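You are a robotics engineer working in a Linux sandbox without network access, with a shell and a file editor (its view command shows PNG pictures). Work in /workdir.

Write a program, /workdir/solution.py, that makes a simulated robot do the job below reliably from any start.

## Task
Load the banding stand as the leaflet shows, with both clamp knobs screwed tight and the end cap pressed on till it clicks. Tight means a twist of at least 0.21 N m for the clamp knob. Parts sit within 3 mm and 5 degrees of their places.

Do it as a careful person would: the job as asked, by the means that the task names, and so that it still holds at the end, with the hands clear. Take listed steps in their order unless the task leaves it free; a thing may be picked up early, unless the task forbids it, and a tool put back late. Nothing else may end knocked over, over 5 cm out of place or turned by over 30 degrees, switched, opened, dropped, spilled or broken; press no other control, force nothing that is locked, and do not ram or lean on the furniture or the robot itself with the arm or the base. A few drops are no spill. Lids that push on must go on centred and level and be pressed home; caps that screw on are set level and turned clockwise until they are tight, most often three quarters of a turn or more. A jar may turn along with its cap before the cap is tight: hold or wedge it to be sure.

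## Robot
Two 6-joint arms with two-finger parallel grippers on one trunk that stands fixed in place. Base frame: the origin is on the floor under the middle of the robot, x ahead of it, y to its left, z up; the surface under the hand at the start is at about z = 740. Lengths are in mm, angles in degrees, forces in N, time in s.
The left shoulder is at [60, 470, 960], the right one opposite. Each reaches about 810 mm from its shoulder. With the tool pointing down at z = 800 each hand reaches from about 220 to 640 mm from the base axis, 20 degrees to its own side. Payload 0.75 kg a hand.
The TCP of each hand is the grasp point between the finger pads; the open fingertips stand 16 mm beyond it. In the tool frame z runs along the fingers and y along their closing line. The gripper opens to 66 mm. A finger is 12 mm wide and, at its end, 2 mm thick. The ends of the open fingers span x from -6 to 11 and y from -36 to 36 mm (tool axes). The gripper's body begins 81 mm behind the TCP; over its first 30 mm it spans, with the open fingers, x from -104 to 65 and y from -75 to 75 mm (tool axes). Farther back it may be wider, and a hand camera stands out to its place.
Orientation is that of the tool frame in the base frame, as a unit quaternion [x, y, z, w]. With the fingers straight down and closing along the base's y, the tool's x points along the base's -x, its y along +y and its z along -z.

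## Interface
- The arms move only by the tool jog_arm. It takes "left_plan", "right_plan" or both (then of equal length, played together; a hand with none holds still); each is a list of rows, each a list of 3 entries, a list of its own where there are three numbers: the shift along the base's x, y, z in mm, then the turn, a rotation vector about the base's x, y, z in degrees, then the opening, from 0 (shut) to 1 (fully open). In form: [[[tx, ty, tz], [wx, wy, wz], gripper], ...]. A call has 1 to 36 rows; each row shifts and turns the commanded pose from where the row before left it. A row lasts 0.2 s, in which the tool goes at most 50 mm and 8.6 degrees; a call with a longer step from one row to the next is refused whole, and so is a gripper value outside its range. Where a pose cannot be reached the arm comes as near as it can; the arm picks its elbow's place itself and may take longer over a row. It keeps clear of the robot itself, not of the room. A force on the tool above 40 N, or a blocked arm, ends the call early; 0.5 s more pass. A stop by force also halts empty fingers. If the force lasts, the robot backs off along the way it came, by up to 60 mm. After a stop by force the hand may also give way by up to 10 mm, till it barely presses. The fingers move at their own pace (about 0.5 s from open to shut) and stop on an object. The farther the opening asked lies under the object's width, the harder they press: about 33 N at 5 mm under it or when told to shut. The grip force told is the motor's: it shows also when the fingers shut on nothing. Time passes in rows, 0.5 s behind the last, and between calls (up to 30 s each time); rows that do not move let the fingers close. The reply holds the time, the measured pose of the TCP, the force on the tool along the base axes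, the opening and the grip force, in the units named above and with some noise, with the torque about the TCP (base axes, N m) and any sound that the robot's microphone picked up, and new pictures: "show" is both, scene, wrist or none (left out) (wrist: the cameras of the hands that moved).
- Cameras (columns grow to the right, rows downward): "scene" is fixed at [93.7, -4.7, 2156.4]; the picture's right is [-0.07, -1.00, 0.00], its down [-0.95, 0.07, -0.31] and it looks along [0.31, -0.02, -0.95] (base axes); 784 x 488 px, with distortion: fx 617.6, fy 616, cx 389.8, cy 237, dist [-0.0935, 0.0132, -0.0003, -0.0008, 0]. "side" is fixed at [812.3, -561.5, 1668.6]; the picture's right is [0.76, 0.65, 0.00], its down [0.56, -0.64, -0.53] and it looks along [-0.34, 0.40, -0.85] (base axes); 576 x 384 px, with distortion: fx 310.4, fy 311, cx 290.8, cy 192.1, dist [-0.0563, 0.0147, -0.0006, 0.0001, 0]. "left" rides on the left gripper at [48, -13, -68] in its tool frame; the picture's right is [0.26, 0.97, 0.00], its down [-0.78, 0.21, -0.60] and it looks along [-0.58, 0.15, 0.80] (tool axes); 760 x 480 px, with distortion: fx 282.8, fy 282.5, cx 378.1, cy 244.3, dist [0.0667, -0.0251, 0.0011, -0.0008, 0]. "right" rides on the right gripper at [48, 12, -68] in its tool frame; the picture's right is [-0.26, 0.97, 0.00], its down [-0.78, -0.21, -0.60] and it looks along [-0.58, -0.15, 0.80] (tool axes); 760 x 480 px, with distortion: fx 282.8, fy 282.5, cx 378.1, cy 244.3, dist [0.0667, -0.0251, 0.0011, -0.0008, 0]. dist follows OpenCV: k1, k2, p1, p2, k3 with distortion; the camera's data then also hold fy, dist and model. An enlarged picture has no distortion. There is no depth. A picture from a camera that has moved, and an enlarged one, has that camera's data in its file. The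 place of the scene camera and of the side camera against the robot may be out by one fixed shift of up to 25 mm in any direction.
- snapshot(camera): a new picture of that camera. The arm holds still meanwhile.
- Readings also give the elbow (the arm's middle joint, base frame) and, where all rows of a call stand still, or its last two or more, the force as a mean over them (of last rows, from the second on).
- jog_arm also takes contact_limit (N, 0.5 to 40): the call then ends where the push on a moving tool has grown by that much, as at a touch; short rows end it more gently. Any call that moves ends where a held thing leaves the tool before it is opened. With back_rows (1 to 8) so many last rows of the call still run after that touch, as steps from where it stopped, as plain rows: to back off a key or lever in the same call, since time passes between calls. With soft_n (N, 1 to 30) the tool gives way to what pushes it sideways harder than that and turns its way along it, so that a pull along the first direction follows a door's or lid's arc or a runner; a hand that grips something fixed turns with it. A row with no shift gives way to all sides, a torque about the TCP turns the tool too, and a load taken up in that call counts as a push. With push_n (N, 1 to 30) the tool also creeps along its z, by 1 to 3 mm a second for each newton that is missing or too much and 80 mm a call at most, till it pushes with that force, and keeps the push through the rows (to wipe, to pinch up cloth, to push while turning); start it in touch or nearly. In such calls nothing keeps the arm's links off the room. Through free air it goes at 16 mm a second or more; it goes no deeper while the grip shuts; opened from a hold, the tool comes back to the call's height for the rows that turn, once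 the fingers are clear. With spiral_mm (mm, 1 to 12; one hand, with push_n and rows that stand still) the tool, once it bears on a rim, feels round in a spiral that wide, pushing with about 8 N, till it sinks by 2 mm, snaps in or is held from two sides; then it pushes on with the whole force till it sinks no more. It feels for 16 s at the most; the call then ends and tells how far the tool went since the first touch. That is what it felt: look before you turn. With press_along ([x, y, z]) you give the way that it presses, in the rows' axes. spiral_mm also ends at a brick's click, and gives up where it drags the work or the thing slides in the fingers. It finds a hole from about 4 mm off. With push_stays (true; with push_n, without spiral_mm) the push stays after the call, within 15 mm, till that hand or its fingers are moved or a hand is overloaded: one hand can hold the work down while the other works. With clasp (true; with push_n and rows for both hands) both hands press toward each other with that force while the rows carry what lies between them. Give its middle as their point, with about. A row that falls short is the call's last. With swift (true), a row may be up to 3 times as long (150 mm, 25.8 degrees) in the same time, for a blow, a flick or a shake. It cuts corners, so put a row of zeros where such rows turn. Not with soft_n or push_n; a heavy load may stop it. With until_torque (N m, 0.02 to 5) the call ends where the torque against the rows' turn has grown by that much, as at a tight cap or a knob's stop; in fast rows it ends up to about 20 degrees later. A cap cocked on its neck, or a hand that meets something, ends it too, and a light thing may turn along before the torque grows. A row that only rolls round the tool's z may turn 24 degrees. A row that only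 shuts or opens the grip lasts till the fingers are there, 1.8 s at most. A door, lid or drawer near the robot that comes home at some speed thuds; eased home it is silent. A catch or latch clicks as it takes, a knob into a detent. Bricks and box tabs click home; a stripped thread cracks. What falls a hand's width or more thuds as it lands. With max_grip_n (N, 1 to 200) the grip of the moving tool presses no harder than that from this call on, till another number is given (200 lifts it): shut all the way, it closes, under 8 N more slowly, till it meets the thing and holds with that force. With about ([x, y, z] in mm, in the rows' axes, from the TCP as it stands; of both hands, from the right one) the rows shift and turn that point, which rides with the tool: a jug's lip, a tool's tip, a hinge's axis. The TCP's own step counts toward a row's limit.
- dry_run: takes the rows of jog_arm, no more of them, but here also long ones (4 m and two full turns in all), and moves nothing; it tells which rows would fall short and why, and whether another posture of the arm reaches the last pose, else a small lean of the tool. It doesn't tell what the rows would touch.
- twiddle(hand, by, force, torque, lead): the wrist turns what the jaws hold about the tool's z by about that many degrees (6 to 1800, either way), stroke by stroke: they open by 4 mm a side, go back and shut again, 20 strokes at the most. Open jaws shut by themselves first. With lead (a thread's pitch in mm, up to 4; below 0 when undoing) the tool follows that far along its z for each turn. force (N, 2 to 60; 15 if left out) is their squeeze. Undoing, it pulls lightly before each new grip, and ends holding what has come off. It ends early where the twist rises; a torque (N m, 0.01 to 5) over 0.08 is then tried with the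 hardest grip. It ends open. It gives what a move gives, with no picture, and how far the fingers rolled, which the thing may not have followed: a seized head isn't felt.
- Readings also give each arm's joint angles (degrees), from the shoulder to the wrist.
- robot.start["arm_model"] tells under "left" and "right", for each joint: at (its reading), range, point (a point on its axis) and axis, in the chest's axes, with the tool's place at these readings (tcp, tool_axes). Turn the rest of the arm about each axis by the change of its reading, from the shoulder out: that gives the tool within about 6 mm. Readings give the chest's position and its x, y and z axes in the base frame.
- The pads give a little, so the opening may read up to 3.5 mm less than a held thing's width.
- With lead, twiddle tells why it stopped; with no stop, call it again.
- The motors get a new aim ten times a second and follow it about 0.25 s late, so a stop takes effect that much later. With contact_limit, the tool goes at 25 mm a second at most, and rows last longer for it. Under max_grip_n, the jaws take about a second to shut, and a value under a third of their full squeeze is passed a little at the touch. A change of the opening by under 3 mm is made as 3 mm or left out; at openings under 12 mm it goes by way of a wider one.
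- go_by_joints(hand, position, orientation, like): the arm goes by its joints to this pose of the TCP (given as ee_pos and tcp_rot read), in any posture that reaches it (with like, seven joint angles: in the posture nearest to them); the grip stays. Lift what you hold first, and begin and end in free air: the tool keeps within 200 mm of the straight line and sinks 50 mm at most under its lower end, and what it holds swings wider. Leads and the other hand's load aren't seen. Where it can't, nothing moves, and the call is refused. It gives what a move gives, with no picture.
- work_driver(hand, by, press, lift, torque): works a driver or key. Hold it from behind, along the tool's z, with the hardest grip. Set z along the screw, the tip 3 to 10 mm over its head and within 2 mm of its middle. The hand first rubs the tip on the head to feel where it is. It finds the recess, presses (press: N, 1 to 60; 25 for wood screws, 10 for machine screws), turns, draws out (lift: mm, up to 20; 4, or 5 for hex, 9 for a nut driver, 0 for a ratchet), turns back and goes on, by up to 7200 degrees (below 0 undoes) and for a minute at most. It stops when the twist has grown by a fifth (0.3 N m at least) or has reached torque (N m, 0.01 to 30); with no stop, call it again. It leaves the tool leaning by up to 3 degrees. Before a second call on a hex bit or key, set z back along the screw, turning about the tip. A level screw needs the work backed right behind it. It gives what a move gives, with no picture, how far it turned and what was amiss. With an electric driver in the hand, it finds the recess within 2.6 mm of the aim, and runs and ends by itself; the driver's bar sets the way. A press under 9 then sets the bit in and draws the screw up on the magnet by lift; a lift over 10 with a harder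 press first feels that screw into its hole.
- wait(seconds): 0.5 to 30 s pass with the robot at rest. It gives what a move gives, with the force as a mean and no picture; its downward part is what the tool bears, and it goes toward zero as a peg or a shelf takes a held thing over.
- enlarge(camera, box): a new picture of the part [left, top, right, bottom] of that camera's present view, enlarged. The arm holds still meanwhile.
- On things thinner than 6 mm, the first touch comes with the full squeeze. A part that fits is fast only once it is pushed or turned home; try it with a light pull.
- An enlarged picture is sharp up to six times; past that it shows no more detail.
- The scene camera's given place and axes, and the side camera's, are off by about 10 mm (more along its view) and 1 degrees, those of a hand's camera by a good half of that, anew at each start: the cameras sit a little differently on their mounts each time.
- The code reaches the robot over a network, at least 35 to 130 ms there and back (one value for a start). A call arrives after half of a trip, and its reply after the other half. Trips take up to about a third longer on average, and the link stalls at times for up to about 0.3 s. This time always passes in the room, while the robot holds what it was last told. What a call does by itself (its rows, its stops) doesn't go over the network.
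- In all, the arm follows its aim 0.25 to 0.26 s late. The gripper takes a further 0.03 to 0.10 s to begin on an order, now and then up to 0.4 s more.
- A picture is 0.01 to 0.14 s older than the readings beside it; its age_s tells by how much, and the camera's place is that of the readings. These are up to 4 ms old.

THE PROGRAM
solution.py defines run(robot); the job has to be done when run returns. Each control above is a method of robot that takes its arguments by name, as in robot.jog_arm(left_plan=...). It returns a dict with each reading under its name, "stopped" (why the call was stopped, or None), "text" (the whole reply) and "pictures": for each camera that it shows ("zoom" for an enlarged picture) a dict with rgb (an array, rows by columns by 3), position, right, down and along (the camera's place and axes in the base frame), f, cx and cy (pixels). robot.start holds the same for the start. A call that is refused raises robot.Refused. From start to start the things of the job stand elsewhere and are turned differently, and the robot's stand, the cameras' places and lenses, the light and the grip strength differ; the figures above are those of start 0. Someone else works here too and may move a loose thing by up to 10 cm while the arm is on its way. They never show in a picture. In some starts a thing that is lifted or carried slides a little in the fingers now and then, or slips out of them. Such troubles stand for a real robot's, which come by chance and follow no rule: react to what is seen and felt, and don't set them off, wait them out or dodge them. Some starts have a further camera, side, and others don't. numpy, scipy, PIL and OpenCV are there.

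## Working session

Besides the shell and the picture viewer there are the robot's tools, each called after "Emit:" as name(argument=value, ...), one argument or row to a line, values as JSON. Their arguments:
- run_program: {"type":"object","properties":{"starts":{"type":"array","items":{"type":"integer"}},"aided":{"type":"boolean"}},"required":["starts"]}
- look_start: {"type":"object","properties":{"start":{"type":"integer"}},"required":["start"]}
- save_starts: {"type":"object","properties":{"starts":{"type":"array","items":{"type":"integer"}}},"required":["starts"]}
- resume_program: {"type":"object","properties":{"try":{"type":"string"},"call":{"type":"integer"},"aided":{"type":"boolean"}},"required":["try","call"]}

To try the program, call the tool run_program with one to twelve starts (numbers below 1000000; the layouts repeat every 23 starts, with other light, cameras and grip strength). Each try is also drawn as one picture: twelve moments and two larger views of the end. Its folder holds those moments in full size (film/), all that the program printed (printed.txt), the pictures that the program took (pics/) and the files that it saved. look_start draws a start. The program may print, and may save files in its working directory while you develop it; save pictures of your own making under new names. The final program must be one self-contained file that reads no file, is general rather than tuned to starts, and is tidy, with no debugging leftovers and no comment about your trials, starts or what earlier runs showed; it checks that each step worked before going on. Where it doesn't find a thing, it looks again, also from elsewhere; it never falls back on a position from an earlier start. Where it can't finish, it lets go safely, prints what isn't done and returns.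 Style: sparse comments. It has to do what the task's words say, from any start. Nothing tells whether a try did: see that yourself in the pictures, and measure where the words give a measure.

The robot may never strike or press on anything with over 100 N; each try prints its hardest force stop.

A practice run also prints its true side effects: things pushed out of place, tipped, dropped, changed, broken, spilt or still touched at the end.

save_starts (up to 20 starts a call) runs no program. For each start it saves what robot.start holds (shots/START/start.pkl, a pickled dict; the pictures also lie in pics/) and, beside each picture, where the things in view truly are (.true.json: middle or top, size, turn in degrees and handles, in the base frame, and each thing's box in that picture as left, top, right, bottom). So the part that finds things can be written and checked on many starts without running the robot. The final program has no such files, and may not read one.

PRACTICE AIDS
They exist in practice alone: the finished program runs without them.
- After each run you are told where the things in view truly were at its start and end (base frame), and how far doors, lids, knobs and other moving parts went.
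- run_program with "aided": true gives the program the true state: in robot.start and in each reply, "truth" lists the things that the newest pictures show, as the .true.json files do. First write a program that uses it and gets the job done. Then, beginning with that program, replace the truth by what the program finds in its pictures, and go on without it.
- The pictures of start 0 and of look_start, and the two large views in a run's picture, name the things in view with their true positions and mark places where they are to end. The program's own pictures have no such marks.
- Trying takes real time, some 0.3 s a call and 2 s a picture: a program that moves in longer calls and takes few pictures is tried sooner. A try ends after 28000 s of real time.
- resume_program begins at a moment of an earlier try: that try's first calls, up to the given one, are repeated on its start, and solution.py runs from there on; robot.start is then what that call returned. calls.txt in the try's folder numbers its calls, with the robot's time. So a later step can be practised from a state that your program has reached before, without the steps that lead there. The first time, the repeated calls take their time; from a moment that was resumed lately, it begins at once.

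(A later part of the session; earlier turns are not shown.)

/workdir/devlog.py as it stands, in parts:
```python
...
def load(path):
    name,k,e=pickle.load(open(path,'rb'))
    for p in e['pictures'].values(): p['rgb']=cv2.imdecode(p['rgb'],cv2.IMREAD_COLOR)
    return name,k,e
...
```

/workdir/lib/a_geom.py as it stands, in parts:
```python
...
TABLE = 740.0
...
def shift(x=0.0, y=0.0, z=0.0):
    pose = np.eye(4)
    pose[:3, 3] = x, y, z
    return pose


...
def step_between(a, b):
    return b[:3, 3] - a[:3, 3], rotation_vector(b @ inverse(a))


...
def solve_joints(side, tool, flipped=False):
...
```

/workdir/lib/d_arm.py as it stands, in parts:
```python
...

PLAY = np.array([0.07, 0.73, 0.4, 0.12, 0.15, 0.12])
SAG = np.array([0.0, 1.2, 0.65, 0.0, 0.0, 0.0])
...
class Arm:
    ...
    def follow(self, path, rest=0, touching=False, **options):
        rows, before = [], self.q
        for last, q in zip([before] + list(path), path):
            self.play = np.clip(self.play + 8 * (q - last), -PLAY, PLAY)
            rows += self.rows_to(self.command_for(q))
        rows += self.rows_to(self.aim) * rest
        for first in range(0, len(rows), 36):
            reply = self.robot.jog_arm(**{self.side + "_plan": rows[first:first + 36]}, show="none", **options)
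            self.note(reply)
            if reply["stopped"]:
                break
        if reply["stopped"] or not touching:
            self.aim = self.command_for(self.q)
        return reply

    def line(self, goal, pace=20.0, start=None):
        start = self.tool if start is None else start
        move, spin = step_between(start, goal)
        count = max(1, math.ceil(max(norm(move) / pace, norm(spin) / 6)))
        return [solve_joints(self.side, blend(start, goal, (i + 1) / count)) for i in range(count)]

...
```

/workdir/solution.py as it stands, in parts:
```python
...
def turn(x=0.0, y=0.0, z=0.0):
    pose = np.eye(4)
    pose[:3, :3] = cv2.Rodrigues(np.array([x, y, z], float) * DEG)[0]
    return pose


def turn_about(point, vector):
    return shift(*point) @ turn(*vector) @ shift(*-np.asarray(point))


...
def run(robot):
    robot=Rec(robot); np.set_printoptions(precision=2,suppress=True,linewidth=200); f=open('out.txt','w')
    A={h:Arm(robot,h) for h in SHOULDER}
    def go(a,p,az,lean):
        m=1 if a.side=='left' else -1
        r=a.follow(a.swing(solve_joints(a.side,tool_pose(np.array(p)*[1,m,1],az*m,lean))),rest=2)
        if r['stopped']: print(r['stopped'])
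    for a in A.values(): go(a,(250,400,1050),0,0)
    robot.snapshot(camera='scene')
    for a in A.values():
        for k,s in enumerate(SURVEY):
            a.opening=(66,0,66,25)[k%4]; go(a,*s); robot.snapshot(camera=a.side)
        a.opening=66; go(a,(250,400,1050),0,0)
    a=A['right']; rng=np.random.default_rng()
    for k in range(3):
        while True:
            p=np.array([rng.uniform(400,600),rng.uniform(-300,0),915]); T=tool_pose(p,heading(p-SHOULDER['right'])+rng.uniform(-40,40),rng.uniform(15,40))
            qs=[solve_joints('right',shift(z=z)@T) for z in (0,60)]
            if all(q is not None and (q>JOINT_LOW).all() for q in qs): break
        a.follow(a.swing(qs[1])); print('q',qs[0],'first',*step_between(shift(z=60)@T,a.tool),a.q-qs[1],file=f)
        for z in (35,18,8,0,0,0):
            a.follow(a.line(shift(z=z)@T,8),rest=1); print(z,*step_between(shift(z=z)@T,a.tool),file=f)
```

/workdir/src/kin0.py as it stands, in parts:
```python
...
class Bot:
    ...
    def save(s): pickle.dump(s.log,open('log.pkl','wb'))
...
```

```bash
cd /workdir && python - <<'E'
s=open('lib/d_arm.py').read()
s=s.replace("PLAY = np.array([0.07, 0.73, 0.4, 0.12, 0.15, 0.12])","PLAY = np.array([0.15, 0.73, 0.48, 0.28, 0.35, 0.28])\nLEAST_STEP = np.array([0.08, 0.1, 0.15, 0.3, 0.2, 0.3])\nRUN_UP = np.array([0.5, 1.0, 1.4, 1.5, 1.6, 1.5])")
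s=s.replace('''        rows, before = [], self.q
        for last, q in zip([before] + list(path), path):
''','''        rows, before = [], self.q
        idle = np.abs(np.array([before, *path]) - before).max(0) < LEAST_STEP
        path = [np.where(idle, before, q) for q in path]
        if path:
            self.play[idle] = np.clip(self.play, -PLAY / 2, PLAY / 2)[idle]
        for last, q in zip([before] + path, path):
''')
s=s.rstrip()+'''

    def run_up(self, goal):
        q = solve_joints(self.side, goal)
        way = q - solve_joints(self.side, shift(z=12) @ goal)
        way = np.where(way < -0.01, -1, 1) * np.maximum(np.abs(way), RUN_UP)
        return [q - way * share for share in (1, 1, 0.6, 0.25, 0)]


'''
open('lib/d_arm.py','w').write(s)
s=open('old/exp5.py').read()
s=s.replace("for k in range(3):","for k in range(2):")
s=s[:s.index("        for z in (35,18")]+'''        for i in range(3):
            a.follow(a.run_up(T),rest=1); print('a%d'%i,*step_between(T,a.tool),file=f)
        T=a.tool
        for z in (-5,-10):
            a.follow(a.line(shift(z=z)@T,2.5),rest=1); print(z,*step_between(shift(z=z)@T,a.tool),file=f)
'''
open('old/exp5.py','w').write(s)
E
cat lib/a_geom.py lib/d_arm.py devlog.py old/exp5.py > solution.py; cat > fake.py <<'E'
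from solution import *
import os
class F:
    start=load('/workdir/runs/008_start0/log/0000.pkl')[2]; Refused=Exception
    def __getattr__(s,n): return lambda **k:dict(s.start,pictures={c:s.start['pictures'][c] for c in [k.get('camera')] if c})
os.makedirs('/tmp/f',exist_ok=True); os.chdir('/tmp/f'); run(F()); print('ok')
E
python fake.py
```

```text
ok
```

Emit:
run_program(
  starts=[1,2,3,4,5,6,8,9,10],
  aided=true,
)

```text
start 1: the program ran to its end; ended at 110 s after 67 calls; force stops 0; side effects: none; picture: runs/009_start1/film.png
truly, at the start (base frame, mm): stand base middle [516.0, -26.0, 813.0], turned -93.0 degrees; brake disc middle [474.0, 207.0, 752.0], turned -93.0 degrees; yellow hub middle [533.0, -388.0, 760.0], turned 61.0 degrees; bundling film reel middle [640.0, 365.0, 795.0], turned -165.0 degrees; blue hub middle [479.0, 297.0, 760.0], turned -93.0 degrees; guide roller middle [564.0, 202.0, 798.0], turned -93.0 degrees; spacer sleeve middle [447.0, -214.0, 763.0], turned -78.0 degrees; green hub middle [464.0, 404.0, 764.0], turned -33.0 degrees; paper band roll middle [551.0, -253.0, 763.0], turned -150.0 degrees; keeper disc middle [433.0, -484.0, 750.0], turned 28.0 degrees; clamp knob middle [569.0, 292.0, 755.0], turned 87.0 degrees; clamp knob middle [396.0, -262.0, 753.0], turned 123.0 degrees; end cap middle [442.0, -410.0, 755.0], turned 2.0 degrees; hub board middle [488.0, -345.0, 753.0], turned -93.0 degrees
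truly, at the end (base frame, mm): stand base middle [516.0, -26.0, 813.0], turned -93.0 degrees; brake disc middle [474.0, 207.0, 752.0], turned -93.0 degrees; yellow hub middle [533.0, -388.0, 760.0], turned 61.0 degrees; bundling film reel middle [640.0, 365.0, 795.0], turned -165.0 degrees; blue hub middle [479.0, 297.0, 760.0], turned -93.0 degrees; guide roller middle [564.0, 202.0, 798.0], turned -93.0 degrees; spacer sleeve middle [447.0, -214.0, 763.0], turned -78.0 degrees; green hub middle [464.0, 404.0, 764.0], turned -33.0 degrees; paper band roll middle [551.0, -253.0, 763.0], turned -150.0 degrees; keeper disc middle [433.0, -484.0, 750.0], turned 28.0 degrees; clamp knob middle [569.0, 292.0, 755.0], turned 87.0 degrees; clamp knob middle [396.0, -262.0, 753.0], turned 123.0 degrees; end cap middle [442.0, -410.0, 755.0], turned 2.0 degrees; hub board middle [488.0, -345.0, 753.0], turned -93.0 degrees; hub board middle [524.0, 294.0, 753.0], turned -93.0 degrees; leaflet middle [770.0, -31.0, 873.0], turned -96.0 degrees

start 2: the program ran to its end; ended at 112 s after 67 calls; force stops 0; side effects: none; picture: runs/009_start2/film.png
truly, at the start (base frame, mm): stand base middle [550.0, 31.0, 813.0], turned -85.0 degrees; brake disc middle [509.0, 260.0, 752.0], turned -69.0 degrees; yellow hub middle [537.0, -412.0, 760.0], turned 61.0 degrees; bundling film reel middle [553.0, 466.0, 798.0], turned -15.0 degrees; blue hub middle [477.0, 344.0, 760.0], turned -69.0 degrees; guide roller middle [593.0, 292.0, 798.0], turned -69.0 degrees; spacer sleeve middle [663.0, -147.0, 755.0], turned -33.0 degrees; green hub middle [422.0, 479.0, 761.0], turned -155.0 degrees; paper band roll middle [656.0, -393.0, 763.0], turned -141.0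 degrees; keeper disc middle [520.0, -232.0, 752.0], turned 129.0 degrees; clamp knob middle [561.0, 376.0, 755.0], turned 111.0 degrees; clamp knob middle [642.0, -278.0, 755.0], turned 116.0 degrees; end cap middle [475.0, -441.0, 747.0], turned -85.0 degrees; hub board middle [568.0, -289.0, 753.0], turned -85.0 degrees; hub board middle [519.0, 360.0, 753.0], turned -69.0 degrees
truly, at the end (base frame, mm): stand base middle [550.0, 31.0, 813.0], turned -85.0 degrees; brake disc middle [509.0, 260.0, 752.0], turned -69.0 degrees; yellow hub middle [537.0, -412.0, 760.0], turned 61.0 degrees; bundling film reel middle [553.0, 466.0, 798.0], turned -15.0 degrees; blue hub middle [477.0, 344.0, 760.0], turned -69.0 degrees; guide roller middle [593.0, 292.0, 798.0], turned -69.0 degrees; spacer sleeve middle [663.0, -147.0, 755.0], turned -33.0 degrees; green hub middle [422.0, 479.0, 761.0], turned -155.0 degrees; paper band roll middle [656.0, -393.0, 763.0], turned -141.0 degrees; keeper disc middle [520.0, -232.0, 752.0], turned 129.0 degrees; clamp knob middle [561.0, 376.0, 755.0], turned 111.0 degrees; clamp knob middle [642.0, -278.0, 755.0], turned 116.0 degrees; end cap middle [475.0, -441.0, 747.0], turned -85.0 degrees; hub board middle [568.0, -289.0, 753.0], turned -85.0 degrees; leaflet middle [826.0, 34.0, 873.0], turned -85.0 degrees; hub board middle [519.0, 360.0, 753.0], turned -69.0 degrees

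start 3: the program ran to its end; ended at 108 s after 67 calls; force stops 0; side effects: none; picture: runs/009_start3/film.png
truly, at the start (base frame, mm): stand base middle [551.0, -43.0, 813.0], turned -89.0 degrees; brake disc middle [525.0, 185.0, 752.0], turned -78.0 degrees; yellow hub middle [495.0, -503.0, 760.0], turned 158.0 degrees; bundling film reel middle [560.0, 404.0, 798.0], turned -158.0 degrees; blue hub middle [506.0, 273.0, 760.0], turned -78.0 degrees; guide roller middle [613.0, 204.0, 798.0], turned -78.0 degrees; spacer sleeve middle [619.0, -353.0, 763.0], turned 96.0 degrees; green hub middle [433.0, 402.0, 762.0], turned 10.0 degrees; paper band roll middle [661.0, -498.0, 760.0], turned -170.0 degrees; keeper disc middle [482.0, -381.0, 752.0], turned -60.0 degrees; clamp knob middle [443.0, 322.0, 753.0], turned -174.0 degrees; clamp knob middle [512.0, -236.0, 752.0], turned 23.0 degrees; end cap middle [577.0, -331.0, 755.0], turned 79.0 degrees; hub board middle [565.0, -373.0, 753.0], turned -89.0 degrees
truly, at the end (base frame, mm): stand base middle [551.0, -43.0, 813.0], turned -89.0 degrees; brake disc middle [525.0, 185.0, 752.0], turned -78.0 degrees; yellow hub middle [495.0, -503.0, 760.0], turned 158.0 degrees; bundling film reel middle [560.0, 404.0, 798.0], turned -158.0 degrees; blue hub middle [506.0, 273.0, 760.0], turned -78.0 degrees; guide roller middle [613.0, 204.0, 798.0], turned -78.0 degrees; spacer sleeve middle [619.0, -353.0, 763.0], turned 96.0 degrees; green hub middle [433.0, 402.0, 762.0], turned 10.0 degrees; paper band roll middle [661.0, -498.0, 760.0], turned -170.0 degrees; keeper disc middle [482.0, -381.0, 752.0], turned -60.0 degrees; clamp knob middle [443.0, 322.0, 753.0],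 turned -174.0 degrees; clamp knob middle [512.0, -236.0, 752.0], turned 23.0 degrees; end cap middle [577.0, -331.0, 755.0], turned 79.0 degrees; leaflet middle [806.0, -80.0, 873.0], turned -93.0 degrees; hub board middle [565.0, -373.0, 753.0], turned -89.0 degrees; hub board middle [550.0, 283.0, 753.0], turned -78.0 degrees

start 4: the program ran to its end; ended at 112 s after 67 calls; force stops 0; side effects: none; picture: runs/009_start4/film.png
truly, at the start (base frame, mm): stand base middle [526.0, -133.0, 813.0], turned -95.0 degrees; brake disc middle [500.0, 107.0, 752.0], turned -94.0 degrees; yellow hub middle [411.0, -545.0, 760.0], turned -18.0 degrees; bundling film reel middle [659.0, 316.0, 795.0], turned 11.0 degrees; blue hub middle [506.0, 197.0, 760.0], turned -94.0 degrees; guide roller middle [590.0, 101.0, 798.0], turned -94.0 degrees; spacer sleeve middle [487.0, -573.0, 763.0], turned 10.0 degrees; green hub middle [520.0, 339.0, 762.0], turned -32.0 degrees; paper band roll middle [558.0, -533.0, 763.0], turned -162.0 degrees; keeper disc middle [414.0, -408.0, 752.0], turned 98.0 degrees; clamp knob middle [596.0, 191.0, 755.0], turned 86.0 degrees; clamp knob middle [416.0, -326.0, 755.0], turned -69.0 degrees; end cap middle [565.0, -403.0, 755.0], turned 87.0 degrees; hub board middle [489.0, -451.0, 753.0], turned -95.0 degrees; hub board middle [551.0, 194.0, 753.0], turned -94.0 degrees
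truly, at the end (base frame, mm): stand base middle [526.0, -133.0, 813.0], turned -95.0 degrees; brake disc middle [500.0, 107.0, 752.0], turned -94.0 degrees; yellow hub middle [411.0, -545.0, 760.0], turned -18.0 degrees; bundling film reel middle [659.0, 316.0, 795.0], turned 11.0 degrees; blue hub middle [506.0, 197.0, 760.0], turned -94.0 degrees; guide roller middle [590.0, 101.0, 798.0], turned -94.0 degrees; spacer sleeve middle [487.0, -573.0, 763.0], turned 10.0 degrees; green hub middle [520.0, 339.0, 762.0], turned -32.0 degrees; paper band roll middle [558.0, -533.0, 763.0], turned -162.0 degrees; keeper disc middle [414.0, -408.0, 752.0], turned 98.0 degrees; clamp knob middle [596.0, 191.0, 755.0], turned 86.0 degrees; clamp knob middle [416.0, -326.0, 755.0], turned -69.0 degrees; end cap middle [565.0, -403.0, 755.0], turned 87.0 degrees; hub board middle [489.0, -451.0, 753.0], turned -95.0 degrees; leaflet middle [784.0, -173.0, 873.0], turned -94.0 degrees

start 5: the program ran to its end; ended at 109 s after 67 calls; force stops 0; side effects: none; picture: runs/009_start5/film.png
truly, at the start (base frame, mm): stand base middle [554.0, -129.0, 813.0], turned -87.0 degrees; brake disc middle [503.0, 100.0, 752.0], turned -88.0 degrees; yellow hub middle [456.0, -583.0, 752.0], turned -117.0 degrees; bundling film reel middle [595.0, 348.0, 794.0], turned 69.0 degrees; blue hub middle [500.0, 190.0, 760.0], turned -88.0 degrees; guide roller middle [593.0, 104.0, 798.0], turned -88.0 degrees; spacer sleeve middle [536.0, -380.0, 763.0], turned 52.0 degrees; green hub middle [497.0, 280.0, 764.0], turned -88.0 degrees; paper band roll middle [589.0, -594.0, 760.0], turned -161.0 degrees; keeper disc middle [469.0, -478.0, 749.0], turned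 -69.0 degrees; clamp knob middle [419.0, 334.0, 747.0], turned 175.0 degrees; clamp knob middle [626.0, -399.0, 755.0], turned -105.0 degrees; end cap middle [665.0, -507.0, 755.0], turned 75.0 degrees; hub board middle [572.0, -448.0, 753.0], turned -85.0 degrees; hub board middle [545.0, 192.0, 753.0], turned -88.0 degrees
truly, at the end (base frame, mm): stand base middle [554.0, -129.0, 813.0], turned -87.0 degrees; brake disc middle [503.0, 100.0, 752.0], turned -88.0 degrees; yellow hub middle [456.0, -583.0, 752.0], turned -117.0 degrees; bundling film reel middle [595.0, 348.0, 794.0], turned 69.0 degrees; blue hub middle [500.0, 190.0, 760.0], turned -88.0 degrees; guide roller middle [593.0, 104.0, 798.0], turned -88.0 degrees; spacer sleeve middle [536.0, -380.0, 763.0], turned 52.0 degrees; green hub middle [497.0, 280.0, 764.0], turned -88.0 degrees; paper band roll middle [589.0, -594.0, 760.0], turned -161.0 degrees; keeper disc middle [469.0, -478.0, 749.0], turned -69.0 degrees; clamp knob middle [419.0, 334.0, 747.0], turned 175.0 degrees; clamp knob middle [626.0, -399.0, 755.0], turned -105.0 degrees; end cap middle [665.0, -507.0, 755.0], turned 75.0 degrees; leaflet middle [819.0, -44.0, 873.0], turned -87.0 degrees; hub board middle [572.0, -448.0, 753.0], turned -85.0 degrees; hub board middle [545.0, 192.0, 753.0], turned -88.0 degrees

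start 6: the program ran to its end; ended at 114 s after 67 calls; force stops 0; side effects: none; picture: runs/009_start6/film.png
truly, at the start (base frame, mm): stand base middle [521.0, -177.0, 813.0], turned -168.0 degrees; brake disc middle [504.0, 124.0, 752.0], turned -94.0 degrees; yellow hub middle [521.0, -577.0, 760.0], turned 65.0 degrees; bundling film reel middle [628.0, 296.0, 798.0], turned 95.0 degrees; blue hub middle [510.0, 213.0, 760.0], turned -94.0 degrees; guide roller middle [594.0, 118.0, 798.0], turned -94.0 degrees; spacer sleeve middle [507.0, -351.0, 763.0], turned 108.0 degrees; green hub middle [483.0, 296.0, 764.0], turned 89.0 degrees; paper band roll middle [493.0, -458.0, 761.0], turned -43.0 degrees; keeper disc middle [624.0, -404.0, 752.0], turned -112.0 degrees; clamp knob middle [600.0, 207.0, 755.0], turned 86.0 degrees; clamp knob middle [628.0, -309.0, 752.0], turned -6.0 degrees; end cap middle [582.0, -325.0, 755.0], turned -111.0 degrees; hub board middle [555.0, 210.0, 753.0], turned -94.0 degrees; hub board middle [591.0, -450.0, 753.0], turned -87.0 degrees
truly, at the end (base frame, mm): stand base middle [521.0, -177.0, 813.0], turned -168.0 degrees; brake disc middle [504.0, 124.0, 752.0], turned -94.0 degrees; yellow hub middle [521.0, -577.0, 760.0], turned 65.0 degrees; bundling film reel middle [628.0, 296.0, 798.0], turned 95.0 degrees; blue hub middle [510.0, 213.0, 760.0], turned -94.0 degrees; guide roller middle [594.0, 118.0, 798.0], turned -94.0 degrees; spacer sleeve middle [507.0, -351.0, 763.0], turned 108.0 degrees; green hub middle [483.0, 296.0, 764.0], turned 89.0 degrees; paper band roll middle [493.0, -458.0, 761.0], turned -43.0 degrees; keeper disc middle [624.0, -404.0, 752.0], turned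 -112.0 degrees; clamp knob middle [600.0, 207.0, 755.0], turned 86.0 degrees; clamp knob middle [628.0, -309.0, 752.0], turned -6.0 degrees; end cap middle [582.0, -325.0, 755.0], turned -111.0 degrees; hub board middle [591.0, -450.0, 753.0], turned -87.0 degrees; hub board middle [555.0, 210.0, 753.0], turned -94.0 degrees; leaflet middle [839.0, -152.0, 873.0], turned -89.0 degrees

start 8: the program ran to its end; ended at 109 s after 67 calls; force stops 0; side effects: none; picture: runs/009_start8/film.png
truly, at the start (base frame, mm): stand base middle [482.0, -96.0, 813.0], turned 9.0 degrees; brake disc middle [485.0, 180.0, 752.0], turned -91.0 degrees; yellow hub middle [477.0, -491.0, 760.0], turned -177.0 degrees; bundling film reel middle [577.0, 359.0, 798.0], turned -91.0 degrees; blue hub middle [486.0, 270.0, 760.0], turned -91.0 degrees; guide roller middle [575.0, 179.0, 798.0], turned -91.0 degrees; spacer sleeve middle [634.0, -409.0, 750.0], turned 89.0 degrees; green hub middle [462.0, 409.0, 762.0], turned -146.0 degrees; paper band roll middle [562.0, -514.0, 763.0], turned -22.0 degrees; keeper disc middle [429.0, -356.0, 752.0], turned -36.0 degrees; clamp knob middle [640.0, 399.0, 747.0], turned 101.0 degrees; clamp knob middle [548.0, -357.0, 755.0], turned -22.0 degrees; end cap middle [639.0, -367.0, 747.0], turned -56.0 degrees; hub board middle [519.0, -385.0, 753.0], turned -91.0 degrees; hub board middle [531.0, 269.0, 753.0], turned -91.0 degrees
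truly, at the end (base frame, mm): stand base middle [482.0, -96.0, 813.0], turned 9.0 degrees; brake disc middle [485.0, 180.0, 752.0], turned -91.0 degrees; yellow hub middle [477.0, -491.0, 760.0], turned -177.0 degrees; bundling film reel middle [577.0, 359.0, 798.0], turned -91.0 degrees; blue hub middle [486.0, 270.0, 760.0], turned -91.0 degrees; guide roller middle [575.0, 179.0, 798.0], turned -91.0 degrees; spacer sleeve middle [634.0, -409.0, 750.0], turned 89.0 degrees; green hub middle [462.0, 409.0, 762.0], turned -146.0 degrees; paper band roll middle [562.0, -514.0, 763.0], turned -22.0 degrees; keeper disc middle [429.0, -356.0, 752.0], turned -36.0 degrees; clamp knob middle [640.0, 399.0, 747.0], turned 101.0 degrees; clamp knob middle [548.0, -357.0, 755.0], turned -22.0 degrees; end cap middle [639.0, -367.0, 747.0], turned -56.0 degrees; leaflet middle [803.0, -83.0, 873.0], turned -85.0 degrees; hub board middle [519.0, -385.0, 753.0], turned -91.0 degrees; hub board middle [531.0, 269.0, 753.0], turned -91.0 degrees

start 9: the program ran to its end; ended at 112 s after 67 calls; force stops 0; side effects: none; picture: runs/009_start9/film.png
truly, at the start (base frame, mm): stand base middle [502.0, -215.0, 813.0], turned 2.0 degrees; brake disc middle [500.0, 91.0, 752.0], turned -83.0 degrees; yellow hub middle [504.0, -460.0, 760.0], turned -137.0 degrees; bundling film reel middle [604.0, 278.0, 798.0], turned 172.0 degrees; blue hub middle [489.0, 180.0, 760.0], turned -83.0 degrees; guide roller middle [589.0, 102.0, 798.0], turned -83.0 degrees; spacer sleeve middle [677.0, -476.0, 755.0], turned -11.0 degrees; green hub middle [457.0, 327.0, 761.0], turned 65.0 degrees; paper band roll middle [584.0, -546.0, 763.0], turned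 -61.0 degrees; keeper disc middle [455.0, -336.0, 749.0], turned -141.0 degrees; clamp knob middle [578.0, 191.0, 755.0], turned 97.0 degrees; clamp knob middle [543.0, -321.0, 753.0], turned -35.0 degrees; end cap middle [649.0, -390.0, 755.0], turned -9.0 degrees; hub board middle [571.0, -456.0, 753.0], turned -86.0 degrees; hub board middle [533.0, 185.0, 753.0], turned -83.0 degrees
truly, at the end (base frame, mm): stand base middle [502.0, -215.0, 813.0], turned 2.0 degrees; brake disc middle [500.0, 91.0, 752.0], turned -83.0 degrees; yellow hub middle [504.0, -460.0, 760.0], turned -137.0 degrees; bundling film reel middle [604.0, 278.0, 798.0], turned 172.0 degrees; blue hub middle [489.0, 180.0, 760.0], turned -83.0 degrees; guide roller middle [589.0, 102.0, 798.0], turned -83.0 degrees; spacer sleeve middle [677.0, -476.0, 755.0], turned -11.0 degrees; green hub middle [457.0, 327.0, 761.0], turned 65.0 degrees; paper band roll middle [584.0, -546.0, 763.0], turned -61.0 degrees; keeper disc middle [455.0, -336.0, 749.0], turned -141.0 degrees; clamp knob middle [578.0, 191.0, 755.0], turned 97.0 degrees; clamp knob middle [543.0, -321.0, 753.0], turned -35.0 degrees; end cap middle [649.0, -390.0, 755.0], turned -9.0 degrees; leaflet middle [834.0, -136.0, 873.0], turned -88.0 degrees; hub board middle [571.0, -456.0, 753.0], turned -86.0 degrees; hub board middle [533.0, 185.0, 753.0], turned -83.0 degrees

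start 10: the program ran to its end; ended at 114 s after 67 calls; force stops 0; side effects: none; picture: runs/009_start10/film.png
truly, at the start (base frame, mm): stand base middle [485.0, -157.0, 813.0], turned -179.0 degrees; brake disc middle [485.0, 100.0, 752.0], turned -87.0 degrees; yellow hub middle [465.0, -498.0, 760.0], turned 126.0 degrees; bundling film reel middle [620.0, 323.0, 795.0], turned 51.0 degrees; blue hub middle [480.0, 190.0, 760.0], turned -87.0 degrees; guide roller middle [574.0, 105.0, 798.0], turned -87.0 degrees; spacer sleeve middle [580.0, -292.0, 750.0], turned 0.0 degrees; green hub middle [436.0, 317.0, 764.0], turned -109.0 degrees; paper band roll middle [607.0, -581.0, 762.0], turned 85.0 degrees; keeper disc middle [438.0, -388.0, 749.0], turned 92.0 degrees; clamp knob middle [570.0, 195.0, 755.0], turned 93.0 degrees; clamp knob middle [649.0, -386.0, 747.0], turned -137.0 degrees; end cap middle [536.0, -323.0, 755.0], turned -177.0 degrees; hub board middle [525.0, 192.0, 753.0], turned -87.0 degrees; hub board middle [544.0, -448.0, 753.0], turned -88.0 degrees
truly, at the end (base frame, mm): stand base middle [485.0, -157.0, 813.0], turned -179.0 degrees; brake disc middle [485.0, 100.0, 752.0], turned -87.0 degrees; yellow hub middle [465.0, -498.0, 760.0], turned 126.0 degrees; bundling film reel middle [620.0, 323.0, 795.0], turned 51.0 degrees; blue hub middle [480.0, 190.0, 760.0], turned -87.0 degrees; guide roller middle [574.0, 105.0, 798.0], turned -87.0 degrees; spacer sleeve middle [580.0, -292.0, 750.0], turned 0.0 degrees; green hub middle [436.0, 317.0, 764.0], turned -109.0 degrees; paper band roll middle [607.0, -581.0, 762.0], turned 85.0 degrees; keeper disc middle [438.0, -388.0, 749.0],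 turned 92.0 degrees; clamp knob middle [570.0, 195.0, 755.0], turned 93.0 degrees; clamp knob middle [649.0, -386.0, 747.0], turned -137.0 degrees; end cap middle [536.0, -323.0, 755.0], turned -177.0 degrees; hub board middle [544.0, -448.0, 753.0], turned -88.0 degrees; leaflet middle [795.0, 9.0, 873.0], turned -84.0 degrees
```

```bash
cd /workdir; for t in a0 a1 a2 -5 -10; do echo -n "$t: "; grep -h -- "^$t " runs/009*/out.txt | python -c "
import sys,re,numpy as np
A=np.array([[float(x) for x in re.findall(r'-?\d+\.\d*',l)] for l in sys.stdin]); print(np.round(np.hypot(A[:,0],A[:,1]),1), 'z',A[:,2].std().round(2))"; done
```

```text
a0: [0.3 0.7 1.2 0.9 2.3 1.3 1.7 1.3 1.8 1.  1.6 0.9 1.2 1.9 0.9 1.4 2.3 0.9] z 1.38
a1: [0.8 1.5 0.6 0.1 1.  2.1 1.8 2.  0.4 0.8 0.5 0.7 1.3 1.  1.2 1.1 1.8 1.2] z 0.86
a2: [0.8 0.5 1.3 0.8 1.7 1.3 1.3 2.1 0.7 0.2 0.9 0.9 1.  0.5 0.7 0.4 1.5 1.8] z 1.11
-5: [0.7 0.4 0.8 0.1 0.9 0.5 0.4 1.1 0.5 0.3 1.5 0.1 0.6 0.5 0.1 0.5 1.1 0.2] z 0.66
-10: [0.8 1.  0.7 0.4 1.2 0.1 0.5 0.6 1.3 0.3 1.4 0.4 0.9 0.8 0.3 0.5 1.1 0.6] z 1.29
```

```bash
cd /workdir && python - <<'E'
from solution import *
import glob
np.set_printoptions(precision=2,suppress=True,linewidth=200)
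h='right'
def rd(r):
    T=shift(*r[h+'_ee_pos']);T[:3,:3]=Rotation.from_quat(r[h+'_tcp_rot']).as_matrix();return T
X=[]
for d in sorted(glob.glob('runs/009*')):
    L=[pickle.load(open(f,'rb')) for f in sorted(glob.glob(d+'/log/*'))]
    C=shift(*L[0][2][h+'_ee_pos'])@shift(z=8)@turn(y=180); lag={}
    for i,(n,k,r) in enumerate(L):
        if h+'_plan' in k:
            for m,w,g in k[h+'_plan']: C=shift(*m)@turn_about(C[:3,3],w)@C
            lag[i]=solve_joints(h,C)-solve_joints(h,rd(r))
    for a in (57,63):
        A=np.array([lag[a+i] for i in range(3)]); X.append(A-A.mean(0))
        if d.endswith(('t3','t4')): print(*A)
print(np.vstack(X).std(0)*1.22); print(np.corrcoef(np.vstack(X).T))
E
```

```text
[ 0.14 -0.43 -0.17  0.24  0.15 -0.23] [ 0.24 -0.81  0.38 -0.08 -0.16  0.37] [ 0.05 -0.58  0.12  0.04  0.11 -0.17]
[ 0.13 -0.58 -0.03  0.26  0.   -0.04] [ 0.41 -0.47 -0.15 -0.1  -0.12  0.47] [ 0.2  -0.71  0.27  0.04 -0.34  0.14]
[ 0.19 -0.65  0.14  0.39  0.1  -0.16] [ 0.33 -0.71  0.2  -0.72 -0.02  0.94] [ 0.24 -0.69  0.13 -0.37 -0.06  0.42]
[ 0.2  -0.85  0.54 -0.24 -0.22  0.55] [ 0.35 -0.8   0.19 -0.59  0.14  0.54] [ 0.45 -0.59  0.14 -0.89  0.13  1.19]
[0.1  0.14 0.27 0.25 0.22 0.28]
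[[ 1.   -0.01  0.15 -0.58 -0.13  0.63]
 [-0.01  1.   -0.83 -0.06  0.74  0.06]
 [ 0.15 -0.83  1.   -0.03 -0.93  0.08]
 [-0.58 -0.06 -0.03  1.    0.04 -0.9 ]
 [-0.13  0.74 -0.93  0.04  1.   -0.07]
 [ 0.63  0.06  0.08 -0.9  -0.07  1.  ]]
```

```bash
cd /workdir && cat > t1.py <<'E'
from solution import *
import glob
np.set_printoptions(precision=2,suppress=True,linewidth=200)
h='right'
def rd(r):
    T=shift(*r[h+'_ee_pos']);T[:3,:3]=Rotation.from_quat(r[h+'_tcp_rot']).as_matrix();return T
LL=[[pickle.load(open(f,'rb')) for f in sorted(glob.glob(d+'/log/*'))] for d in sorted(glob.glob('runs/009*'))]
for name,f in dict(none=lambda m:m,rnd=np.round,trunc=np.trunc,half=lambda m:np.round(2*m)/2).items():
    X=[];Y=[]
    for L in LL:
        C=shift(*L[0][2][h+'_ee_pos'])@shift(z=8)@turn(y=180); lag={};cs={}
        for i,(n,k,r) in enumerate(L):
            if h+'_plan' in k:
                for m,w,g in k[h+'_plan']: C=shift(*f(np.array(m)))@turn_about(C[:3,3],w)@C
                lag[i]=np.r_[step_between(C,rd(r))]; cs[i]=C
        for a in (57,63):
            A=np.array([lag[a+i] for i in range(3)]); X.append(A-A.mean(0))
            for i in (1,2): Y.append(np.r_[np.r_[step_between(cs[a+i-1],cs[a+i])],np.r_[step_between(rd(L[a+i-1][2]),rd(L[a+i][2]))]])
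    print(name,np.vstack(X).std(0)*1.22)
    if name=='none': print(np.array(Y)[:20])
E
python t1.py; sed -n 56,60p runs/009_start3/calls.txt
```

```text
none [0.58 0.6  0.75 0.13 0.11 0.14]
[[-0.24  0.18  1.7  -0.2  -0.12  0.41  0.5   0.    1.9  -0.04 -0.17  0.6 ]
 [-0.73  0.2  -0.21 -0.15  0.05 -0.19 -0.3   0.9   0.9  -0.27  0.03  0.08]
 [ 0.67  0.31  3.72  0.05 -0.51  0.18 -0.3   1.5   3.2   0.08 -0.51  0.34]
 [ 0.96 -1.19  0.51 -0.03  0.   -0.16  1.4  -1.4   1.4   0.04 -0.1  -0.01]
 [-1.21 -0.03 -1.04 -0.18 -0.05  0.21 -1.5  -0.6  -1.2   0.11 -0.13  0.5 ]
 [ 0.3   0.57  0.23 -0.29  0.07 -0.29  1.    1.7   0.   -0.76 -0.16 -0.4 ]
 [ 0.81 -0.29 -0.89 -0.13 -0.4   0.05  0.9  -0.2  -0.8  -0.2  -0.66  0.08]
 [-0.09 -0.08 -0.1   0.08  0.26 -0.03 -0.4  -0.8  -0.2   0.12  0.36 -0.16]
 [-2.02  1.14  1.87  0.02  0.1   0.43 -2.9   0.7   0.    0.01  0.22  0.73]
 [ 0.88  0.45  1.94  0.03 -0.12 -0.29  2.6   0.7   5.8   0.29 -0.18 -0.53]
 [-1.17 -0.45 -1.42 -0.47  0.51 -0.02 -2.4   1.2  -1.6  -0.28  0.46  0.43]
 [ 1.23 -1.66  0.21 -0.19  0.05 -0.46  2.2  -2.6  -0.1  -0.53  0.2  -0.82]
 [ 0.17  1.71  2.53 -0.   -0.16  0.17  1.7   2.7   2.4   0.05 -0.02  0.52]
 [-1.52 -1.01  0.05 -0.06 -0.14 -0.36 -2.5  -0.2   0.7   0.08 -0.29 -0.65]
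 [-0.25 -1.3   1.57  0.14 -0.   -0.13  0.2  -3.2   1.9   0.22  0.11 -0.05]
 [-0.46  1.92 -0.28 -0.08 -0.11 -0.08 -0.6   4.   -0.4  -0.11 -0.03 -0.07]
 [-1.65  0.76  2.29  0.09  0.42 -0.05 -1.7   1.2   2.2   0.37  0.62  0.18]
 [ 0.05 -0.42  0.09 -0.28 -0.19 -0.22 -0.6  -0.4  -0.4  -0.36 -0.08 -0.37]
 [-0.88 -0.41  0.78  0.09 -0.04 -0.1  -1.4  -1.   -0.5   0.4   0.08 -0.39]
 [ 0.52  0.61  1.33 -0.31 -0.13  0.29  0.4   0.4   2.6  -0.19 -0.17  0.67]]
rnd [0.91 0.72 0.9  0.13 0.11 0.14]
trunc [1.18 1.07 1.29 0.13 0.11 0.14]
half [0.63 0.57 0.84 0.13 0.11 0.14]
56 90.5 s jog_arm
57 92.5 s jog_arm
58 94.3 s jog_arm
59 96.1 s jog_arm
60 97.2 s jog_arm
```

```bash
cd /workdir && cat > mont.py <<'E'
import sys,glob,numpy as np,cv2
from PIL import Image
from devlog import load
def mont(ims,cols,out='/workdir/v/a.png',scale=1):
    ims=[cv2.resize(i,None,fx=scale,fy=scale,interpolation=cv2.INTER_AREA) if scale!=1 else i for i in ims]
    ims=[i if i.ndim==3 else np.dstack([i]*3) for i in ims]
    w=max(i.shape[1] for i in ims);h=max(i.shape[0] for i in ims)
    M=np.zeros((h*((len(ims)+cols-1)//cols),w*cols,3),np.uint8)
    for k,i in enumerate(ims): M[k//cols*h:k//cols*h+i.shape[0],k%cols*w:k%cols*w+i.shape[1]]=i
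    Image.fromarray(M).save(out)
if __name__=='__main__':
    d,a,b,sl,cols,sc=sys.argv[1:7]; ims=[]
    for f in sorted(glob.glob(d+'/log/*')):
        n=int(f[-8:-4])
        if int(a)<=n<=int(b):
            for c,p in load(f)[2]['pictures'].items():
                im=np.ascontiguousarray(p['rgb'] if c in('scene','side') else p['rgb'][::-1,::-1]); cv2.putText(im,f'{n}{c[0]}',(5,470),0,1.3,(255,0,255),3); ims.append(im)
    print(len(ims)); mont(eval('ims['+sl+']'),int(cols),scale=float(sc))
E
python mont.py runs/009_start8 5 60 1: 4 0.4
```

```text
25
```

View /workdir/v/a.png

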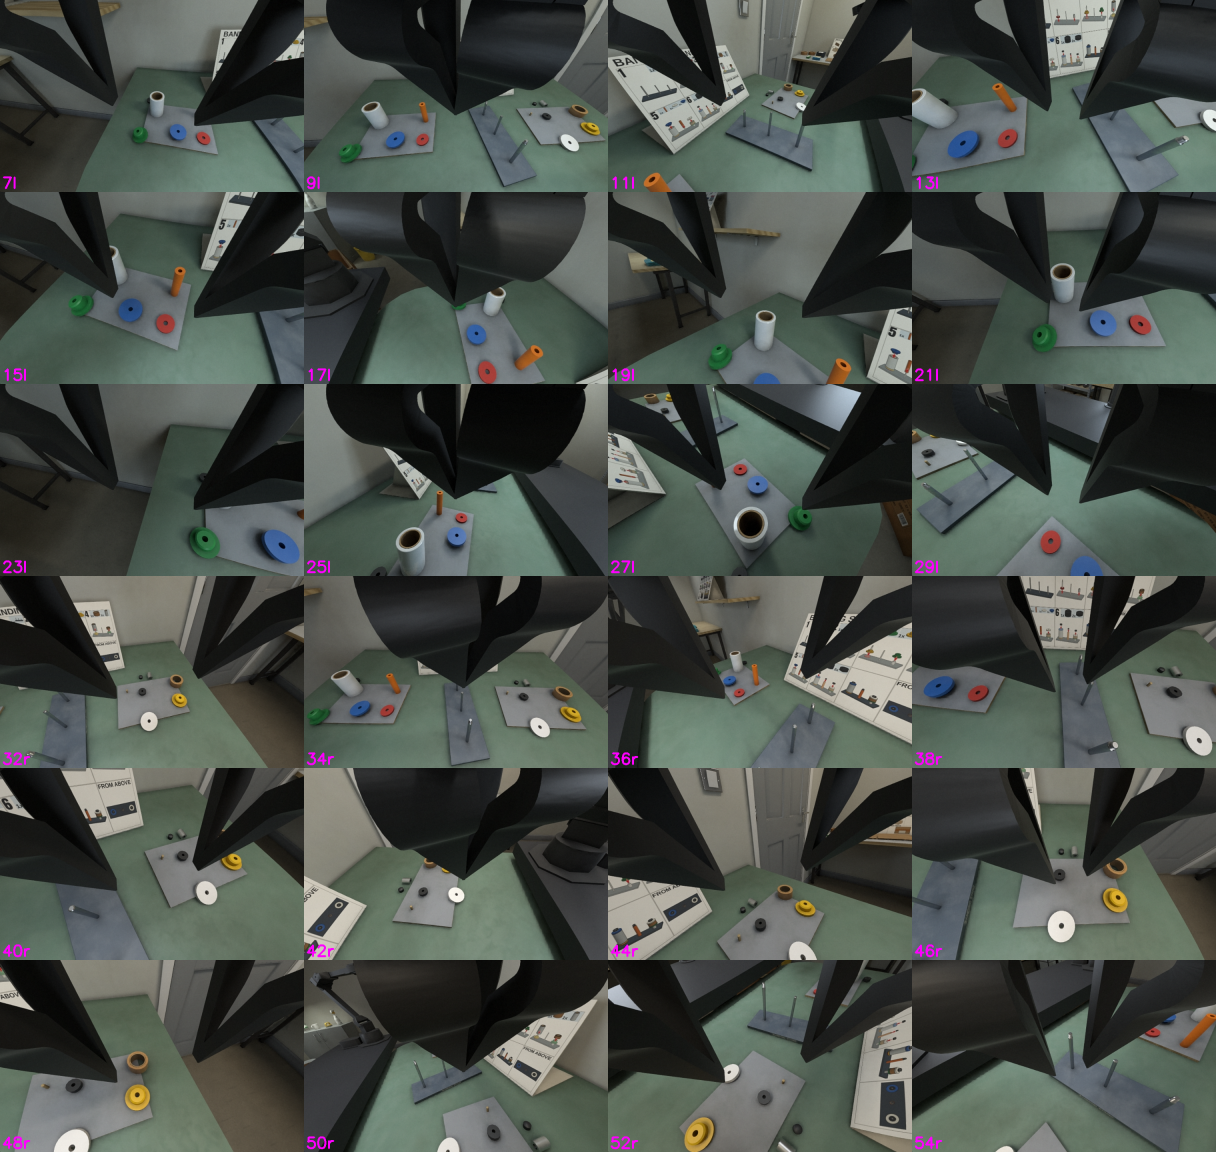

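```bash
cd /workdir && cat > ed.py <<'E'
import glob
def rep(a,b,n=1):
    hits=[f for f in glob.glob('/workdir/lib/*.py') if a in open(f).read()]
    assert len(hits)==1,(len(hits),a[:80])
    s=open(hits[0]).read(); assert n==0 or s.count(a)==n,(s.count(a),a[:80]); open(hits[0],'w').write(s.replace(a,b))
def between(a,z,b):
    hits=[f for f in glob.glob('/workdir/lib/*.py') if a in open(f).read()]
    assert len(hits)==1,(len(hits),a[:80])
    s=open(hits[0]).read(); assert s.count(a)==1,a; i=s.index(a); j=s.index(z,i+1) if z else len(s); open(hits[0],'w').write(s[:i]+b+s[j:])
E
python - <<'E'
from ed import *
rep("FLAT = (4, 4, 0.3, 0.2, 0.2, 5)\nLYING = (4, 4, 0.7, 3, 3, 10)\nLOOSE = (4, 4, 2, 5, 5, 5)","FLAT = (30, 30, 0.3, 0.2, 0.2, 5)\nLYING = (30, 30, 0.7, 3, 3, 10)\nLOOSE = (30, 30, 2, 5, 5, 5)")
rep("spread=(4, 4, 0.1, 0.05, 0.05, 3)","spread=(30, 30, 0.1, 0.05, 0.05, 5)")
rep("PALE = (0, 180, 0, 0.2, 0.8, 9)","PALE = (0, 180, 0, 0.22, 1.1, 9)")
between("    def likely_spots(","        for other in others:",'''    def likely_spots(self, shape, views, others, height, around=None, reach=0.0):
        step = 4
        grid = table_grid(step, TABLE + 3 + height)
        if around is not None:
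            grid = grid[np.abs(grid[:, 0, 0] - around[0]) < reach][:, np.abs(grid[0, :, 1] - around[1]) < reach]
        if shape.colour is None:
            score = top_view(views, grid, busyness)
        else:
            score = top_view(views, grid, lambda v, p: v.coloured(v.sample(v.hsv, p), shape.colour))
        out = np.hypot(*np.mgrid[-12:13, -12:13]) * step
        face, halo = (out < shape.radius) & (out > shape.bore - 6), np.abs(out - shape.radius - 10) < 7
        score = cv2.filter2D(score, -1, face / face.sum() - 0.8 * halo / halo.sum())
''')
rep("        for _ in range(count):\n            if score.max()","        for _ in range(5 if shape.colour else 10):\n            if score.max()")
rep("        for spot in self.likely_spots(shape, views, others, 4 if shape.colour else 10, **region):",
"""        heights = [shape.height] + [1.5 * shape.radius] * (upset and shape.extent > 25)
        for spot in [spot for height in heights for spot in self.likely_spots(shape, views, others, height, **region)]:""")
E
sed -i 's/if norm(e\[:2\])>1.6 or/if norm(e[:2])>3 or/' t2.py
(python t2.py runs/008_start0 runs/009_start{1,2,3,4} > /tmp/a.txt 2>&1 &  python t2.py runs/009_start{5,6,8,9,10} >/tmp/b.txt 2>&1; wait); cat /tmp/a.txt /tmp/b.txt
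```

```text
runs/008_start0 12s slack [0.18 0.21 0.23 0.09 0.06 0.05] lev [115.0, 107.0]
  mean [5.41 4.89 0.06] q [0.81 0.84 0.8  0.75 0.82 0.28 0.74 0.8  0.82 0.77 0.75 0.52]
   BAD  [ 6.73  5.17 -5.12] 0.5
   BAD  [-2.8   5.4  -4.99] 1.1
   BAD  [  3.35   3.98 -60.79] 1.0
   BAD brake disc [-0.92  4.8  -0.21] 0.1
   BAD yellow hub [ 7.94  4.22 -0.08] 0.0
   BAD blue hub [-2.17  4.99 -0.17] 0.0
   BAD green hub [-3.33  4.32  0.13] 0.0
   BAD guide roller [-0.7   6.32  0.31] 0.4
   BAD film reel [  67.26 -224.97  -29.99] 86.6
   BAD paper roll [ 8.9   5.35 -0.06] 0.0
   BAD keeper disc [ 6.65  4.57 -0.  ] 0.1
   BAD clamp knob [6.86 6.11 0.54] 0.1
   BAD clamp knob [-1.68  6.21  0.47] 0.1
   BAD end cap [6.36 3.76 0.55] 0.0
   BAD spacer sleeve [4.46 5.61 0.35] 2.7
runs/009_start1 11s slack [0.23 0.17 0.23 0.05 0.04 0.07] lev [111.0, 95.0]
  mean [-2.88 -0.35  0.11] q [0.86 0.87 0.79 0.79 0.84 0.15 0.82 0.88 0.8  0.77 0.76 0.82]
   BAD  [-4.62  0.68 -5.2 ] -0.0
   BAD brake disc [-3.69  0.36 -0.18] 0.0
   BAD blue hub [-4.08  0.23  0.12] 0.1
   BAD green hub [-4.53  0.32  0.28] 0.0
   BAD guide roller [-4.1   0.36  0.52] 0.1
   BAD film reel [-76.73 224.14 -27.11] 78.4
   BAD clamp knob [-3.99  0.58  0.53] 0.0
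runs/009_start2 12s slack [0.17 0.2  0.17 0.05 0.03 0.07] lev [120.0, 158.0]
  mean [ 2.28 -1.62  0.16] q [0.91 0.86 0.88 0.78 0.83 0.7  0.8  0.86 0.85 0.82 0.76 0.73]
   BAD film reel [ 213.41 -489.01  -30.35] 87.5
   BAD paper roll [ 2.08 -2.17 -0.38] 0.0
   BAD keeper disc [ 2.48 -2.04  0.04] 0.1
runs/009_start3 12s slack [0.18 0.16 0.19 0.06 0.05 0.04] lev [111.0, 127.0]
  mean [ 2.62 -3.89 -0.01] q [0.87 0.82 0.86 0.78 0.86 0.34 0.75 0.85 0.8  0.75 0.71 0.77]
   BAD  [ 2.98 -3.38 -5.21] 0.1
   BAD  [ 1.57 -3.69 -5.24] 0.1
   BAD  [  2.34  -3.23 -60.79] 0.3
   BAD brake disc [ 3.38 -2.72 -0.23] 0.0
   BAD yellow hub [ 1.25 -4.15  0.19] 0.3
   BAD blue hub [ 3.24 -2.71 -0.  ] 0.0
   BAD green hub [ 3.47 -2.52  0.3 ] 0.4
   BAD guide roller [ 3.05 -3.04  0.49] 0.2
   BAD film reel [ 168.17 -645.42  -30.55] 90.9
   BAD paper roll [ 1.31 -4.81 -0.78] -1.9
   BAD keeper disc [ 1.95 -4.26 -0.01] 0.1
   BAD clamp knob [ 2.33 -3.62 -0.59] 0.4
   BAD clamp knob [ 2.92 -2.41 -0.21] -1.0
   BAD end cap [ 2.11 -4.39  0.65] 0.0
   BAD spacer sleeve [ 1.44 -4.43  0.18] 0.0
runs/009_start4 12s slack [0.19 0.17 0.2  0.05 0.05 0.06] lev [118.0, 110.0]
  mean [2.57 0.22 0.05] q [0.88 0.83 0.83 0.78 0.91 0.3  0.86 0.88 0.87 0.84 0.79 0.79]
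   BAD  [ 3.1  -1.2  -5.24] 0.3
   BAD  [  3.01  -0.24 -60.78] 0.2
   BAD yellow hub [ 4.21 -1.45  0.16] 0.1
   BAD film reel [-23.5  319.2  -26.97] 79.0
   BAD paper roll [ 3.85 -1.42 -0.39] 0.0
   BAD keeper disc [ 3.48 -1.9  -0.01] 0.1
   BAD clamp knob [ 3.3  -1.52  0.56] 0.0
   BAD end cap [ 3.86 -0.29  0.58] 0.0
   BAD spacer sleeve [ 4.32 -1.88  0.03] 0.0
runs/009_start5 13s slack [0.24 0.25 0.26 0.04 0.05 0.04] lev [164.0, 155.0]
  mean [-1.31 -4.86  0.17] q [0.85 0.89 0.76 0.78 0.82 0.59 0.77 0.81 0.85 0.76 0.83 0.78]
   BAD  [ 3.05 -3.94 -5.26] -0.8
   BAD  [-6.68 -5.72 -5.09] -0.7
   BAD  [ -1.42  -4.48 -60.57] -1.3
   BAD brake disc [ 2.11 -2.84 -0.3 ] 0.1
   BAD yellow hub [-8.34 -4.98  0.22] 0.1
   BAD blue hub [ 3.13 -2.57 -0.27] 0.1
   BAD green hub [ 4.32 -2.51  0.11] 0.1
   BAD guide roller [ 2.55 -5.12  0.23] 0.1
   BAD film reel [ 5.58 -4.46  0.04] -0.5
   BAD paper roll [-8.09 -6.74 -1.12] -0.8
   BAD keeper disc [-6.67 -4.73  0.63] 0.0
   BAD clamp knob [-4.72 -6.56  0.3 ] 0.1
   BAD clamp knob [ 5.45 -1.7   0.37] 0.0
   BAD end cap [-6.28 -7.48  0.47] 0.0
   BAD spacer sleeve [-4.83 -5.05  0.07] 0.0
runs/009_start6 12s slack [0.24 0.26 0.2  0.07 0.06 0.06] lev [111.0, 118.0]
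  mean [-1.58 -2.03  0.  ] q [0.89 0.86 0.87 0.64 0.89 0.31 0.78 0.89 0.81 0.77 0.75 0.72]
   BAD  [-2.46 -2.13 -5.25] 0.1
   BAD yellow hub [-2.43 -2.62 -0.03] 0.0
   BAD film reel [-10.71  -4.68   0.15] 0.0
   BAD paper roll [-1.68 -2.49 -0.26] -0.2
runs/009_start8 12s slack [0.12 0.23 0.24 0.08 0.06 0.05] lev [116.0, 115.0]
  mean [-7.71 -3.95  0.14] q [0.92 0.87 0.89 0.77 0.85 0.41 0.83 0.84 0.86 0.3  0.77 0.77]
   BAD  [-4.63 -2.15 -5.19] -0.2
   BAD  [-7.82 -4.37 -5.27] -0.8
   BAD  [ -6.81  -2.99 -60.72] -0.5
   BAD brake disc [-5.39 -2.14 -0.12] 0.1
   BAD yellow hub [-9.05 -4.46 -0.04] 0.1
   BAD blue hub [-4.63 -2.06  0.01] 0.0
   BAD green hub [-3.88 -2.08  0.65] 0.0
   BAD guide roller [-5.05 -3.04  0.27] 0.1
   BAD film reel [ 128.33 -287.89  -30.3 ] 88.6
   BAD paper roll [-8.2  -5.33 -0.98] 0.7
   BAD keeper disc [-8.14 -3.65 -0.45] -0.0
   BAD clamp knob [-7.76 -4.24  0.35] 0.0
   BAD clamp knob [-94.96 -10.2    8.5 ] 0.0
   BAD end cap [-7.67 -4.99  0.68] 0.0
   BAD spacer sleeve [-63.76 585.24  13.17] -90.0
runs/009_start9 13s slack [0.35 0.3  0.39 0.11 0.08 0.09] lev [119.0, 112.0]
  mean [ 4.87 -0.12  0.02] q [0.76 0.82 0.78 0.76 0.84 0.29 0.72 0.76 0.8  0.77 0.76 0.77]
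   BAD  [ 4.77 -0.23 -5.  ] 0.1
   BAD  [ 5.54  0.51 -5.24] 0.2
   BAD  [  4.65   0.48 -60.78] -0.2
   BAD brake disc [ 5.49 -0.3  -0.12] 0.0
   BAD yellow hub [ 3.39 -0.07  0.06] 0.1
   BAD blue hub [ 4.87 -0.12 -0.42] 0.1
   BAD green hub [ 5.    0.3  -0.64] -0.0
   BAD guide roller [ 5.15 -0.13  0.6 ] 0.1
   BAD film reel [-3.71 -2.55  0.29] 0.0
   BAD paper roll [ 4.13 -1.59 -0.26] 0.1
   BAD keeper disc [4.34 0.25 0.02] -0.1
   BAD clamp knob [5.5  0.39 0.33] 0.1
   BAD clamp knob [ 4.22 -0.07 -0.51] 0.7
   BAD end cap [ 4.88 -0.87  0.55] 0.0
   BAD spacer sleeve [ 5.62 -0.57  0.02] 0.0
runs/009_start10 12s slack [0.17 0.19 0.21 0.04 0.03 0.05] lev [131.0, 139.0]
  mean [-0.89 -2.39  0.27] q [0.88 0.9  0.81 0.83 0.82 0.54 0.71 0.81 0.84 0.79 0.76 0.52]
   BAD  [-2.9  -2.67 -5.18] 180.0
   BAD yellow hub [-3.34 -2.56  0.13] 0.2
   BAD film reel [ 123.03 -484.61  -27.11] 81.6
   BAD paper roll [-2.29 -3.69 -1.33] -1.2
   BAD keeper disc [-2.8  -2.25  0.53] 0.0
   BAD clamp knob [-2.2  -2.92  0.53] 0.0
   BAD end cap [-2.11 -2.54  0.51] 0.0
   BAD spacer sleeve [ 60.07 -96.17   1.47] 3.6
```

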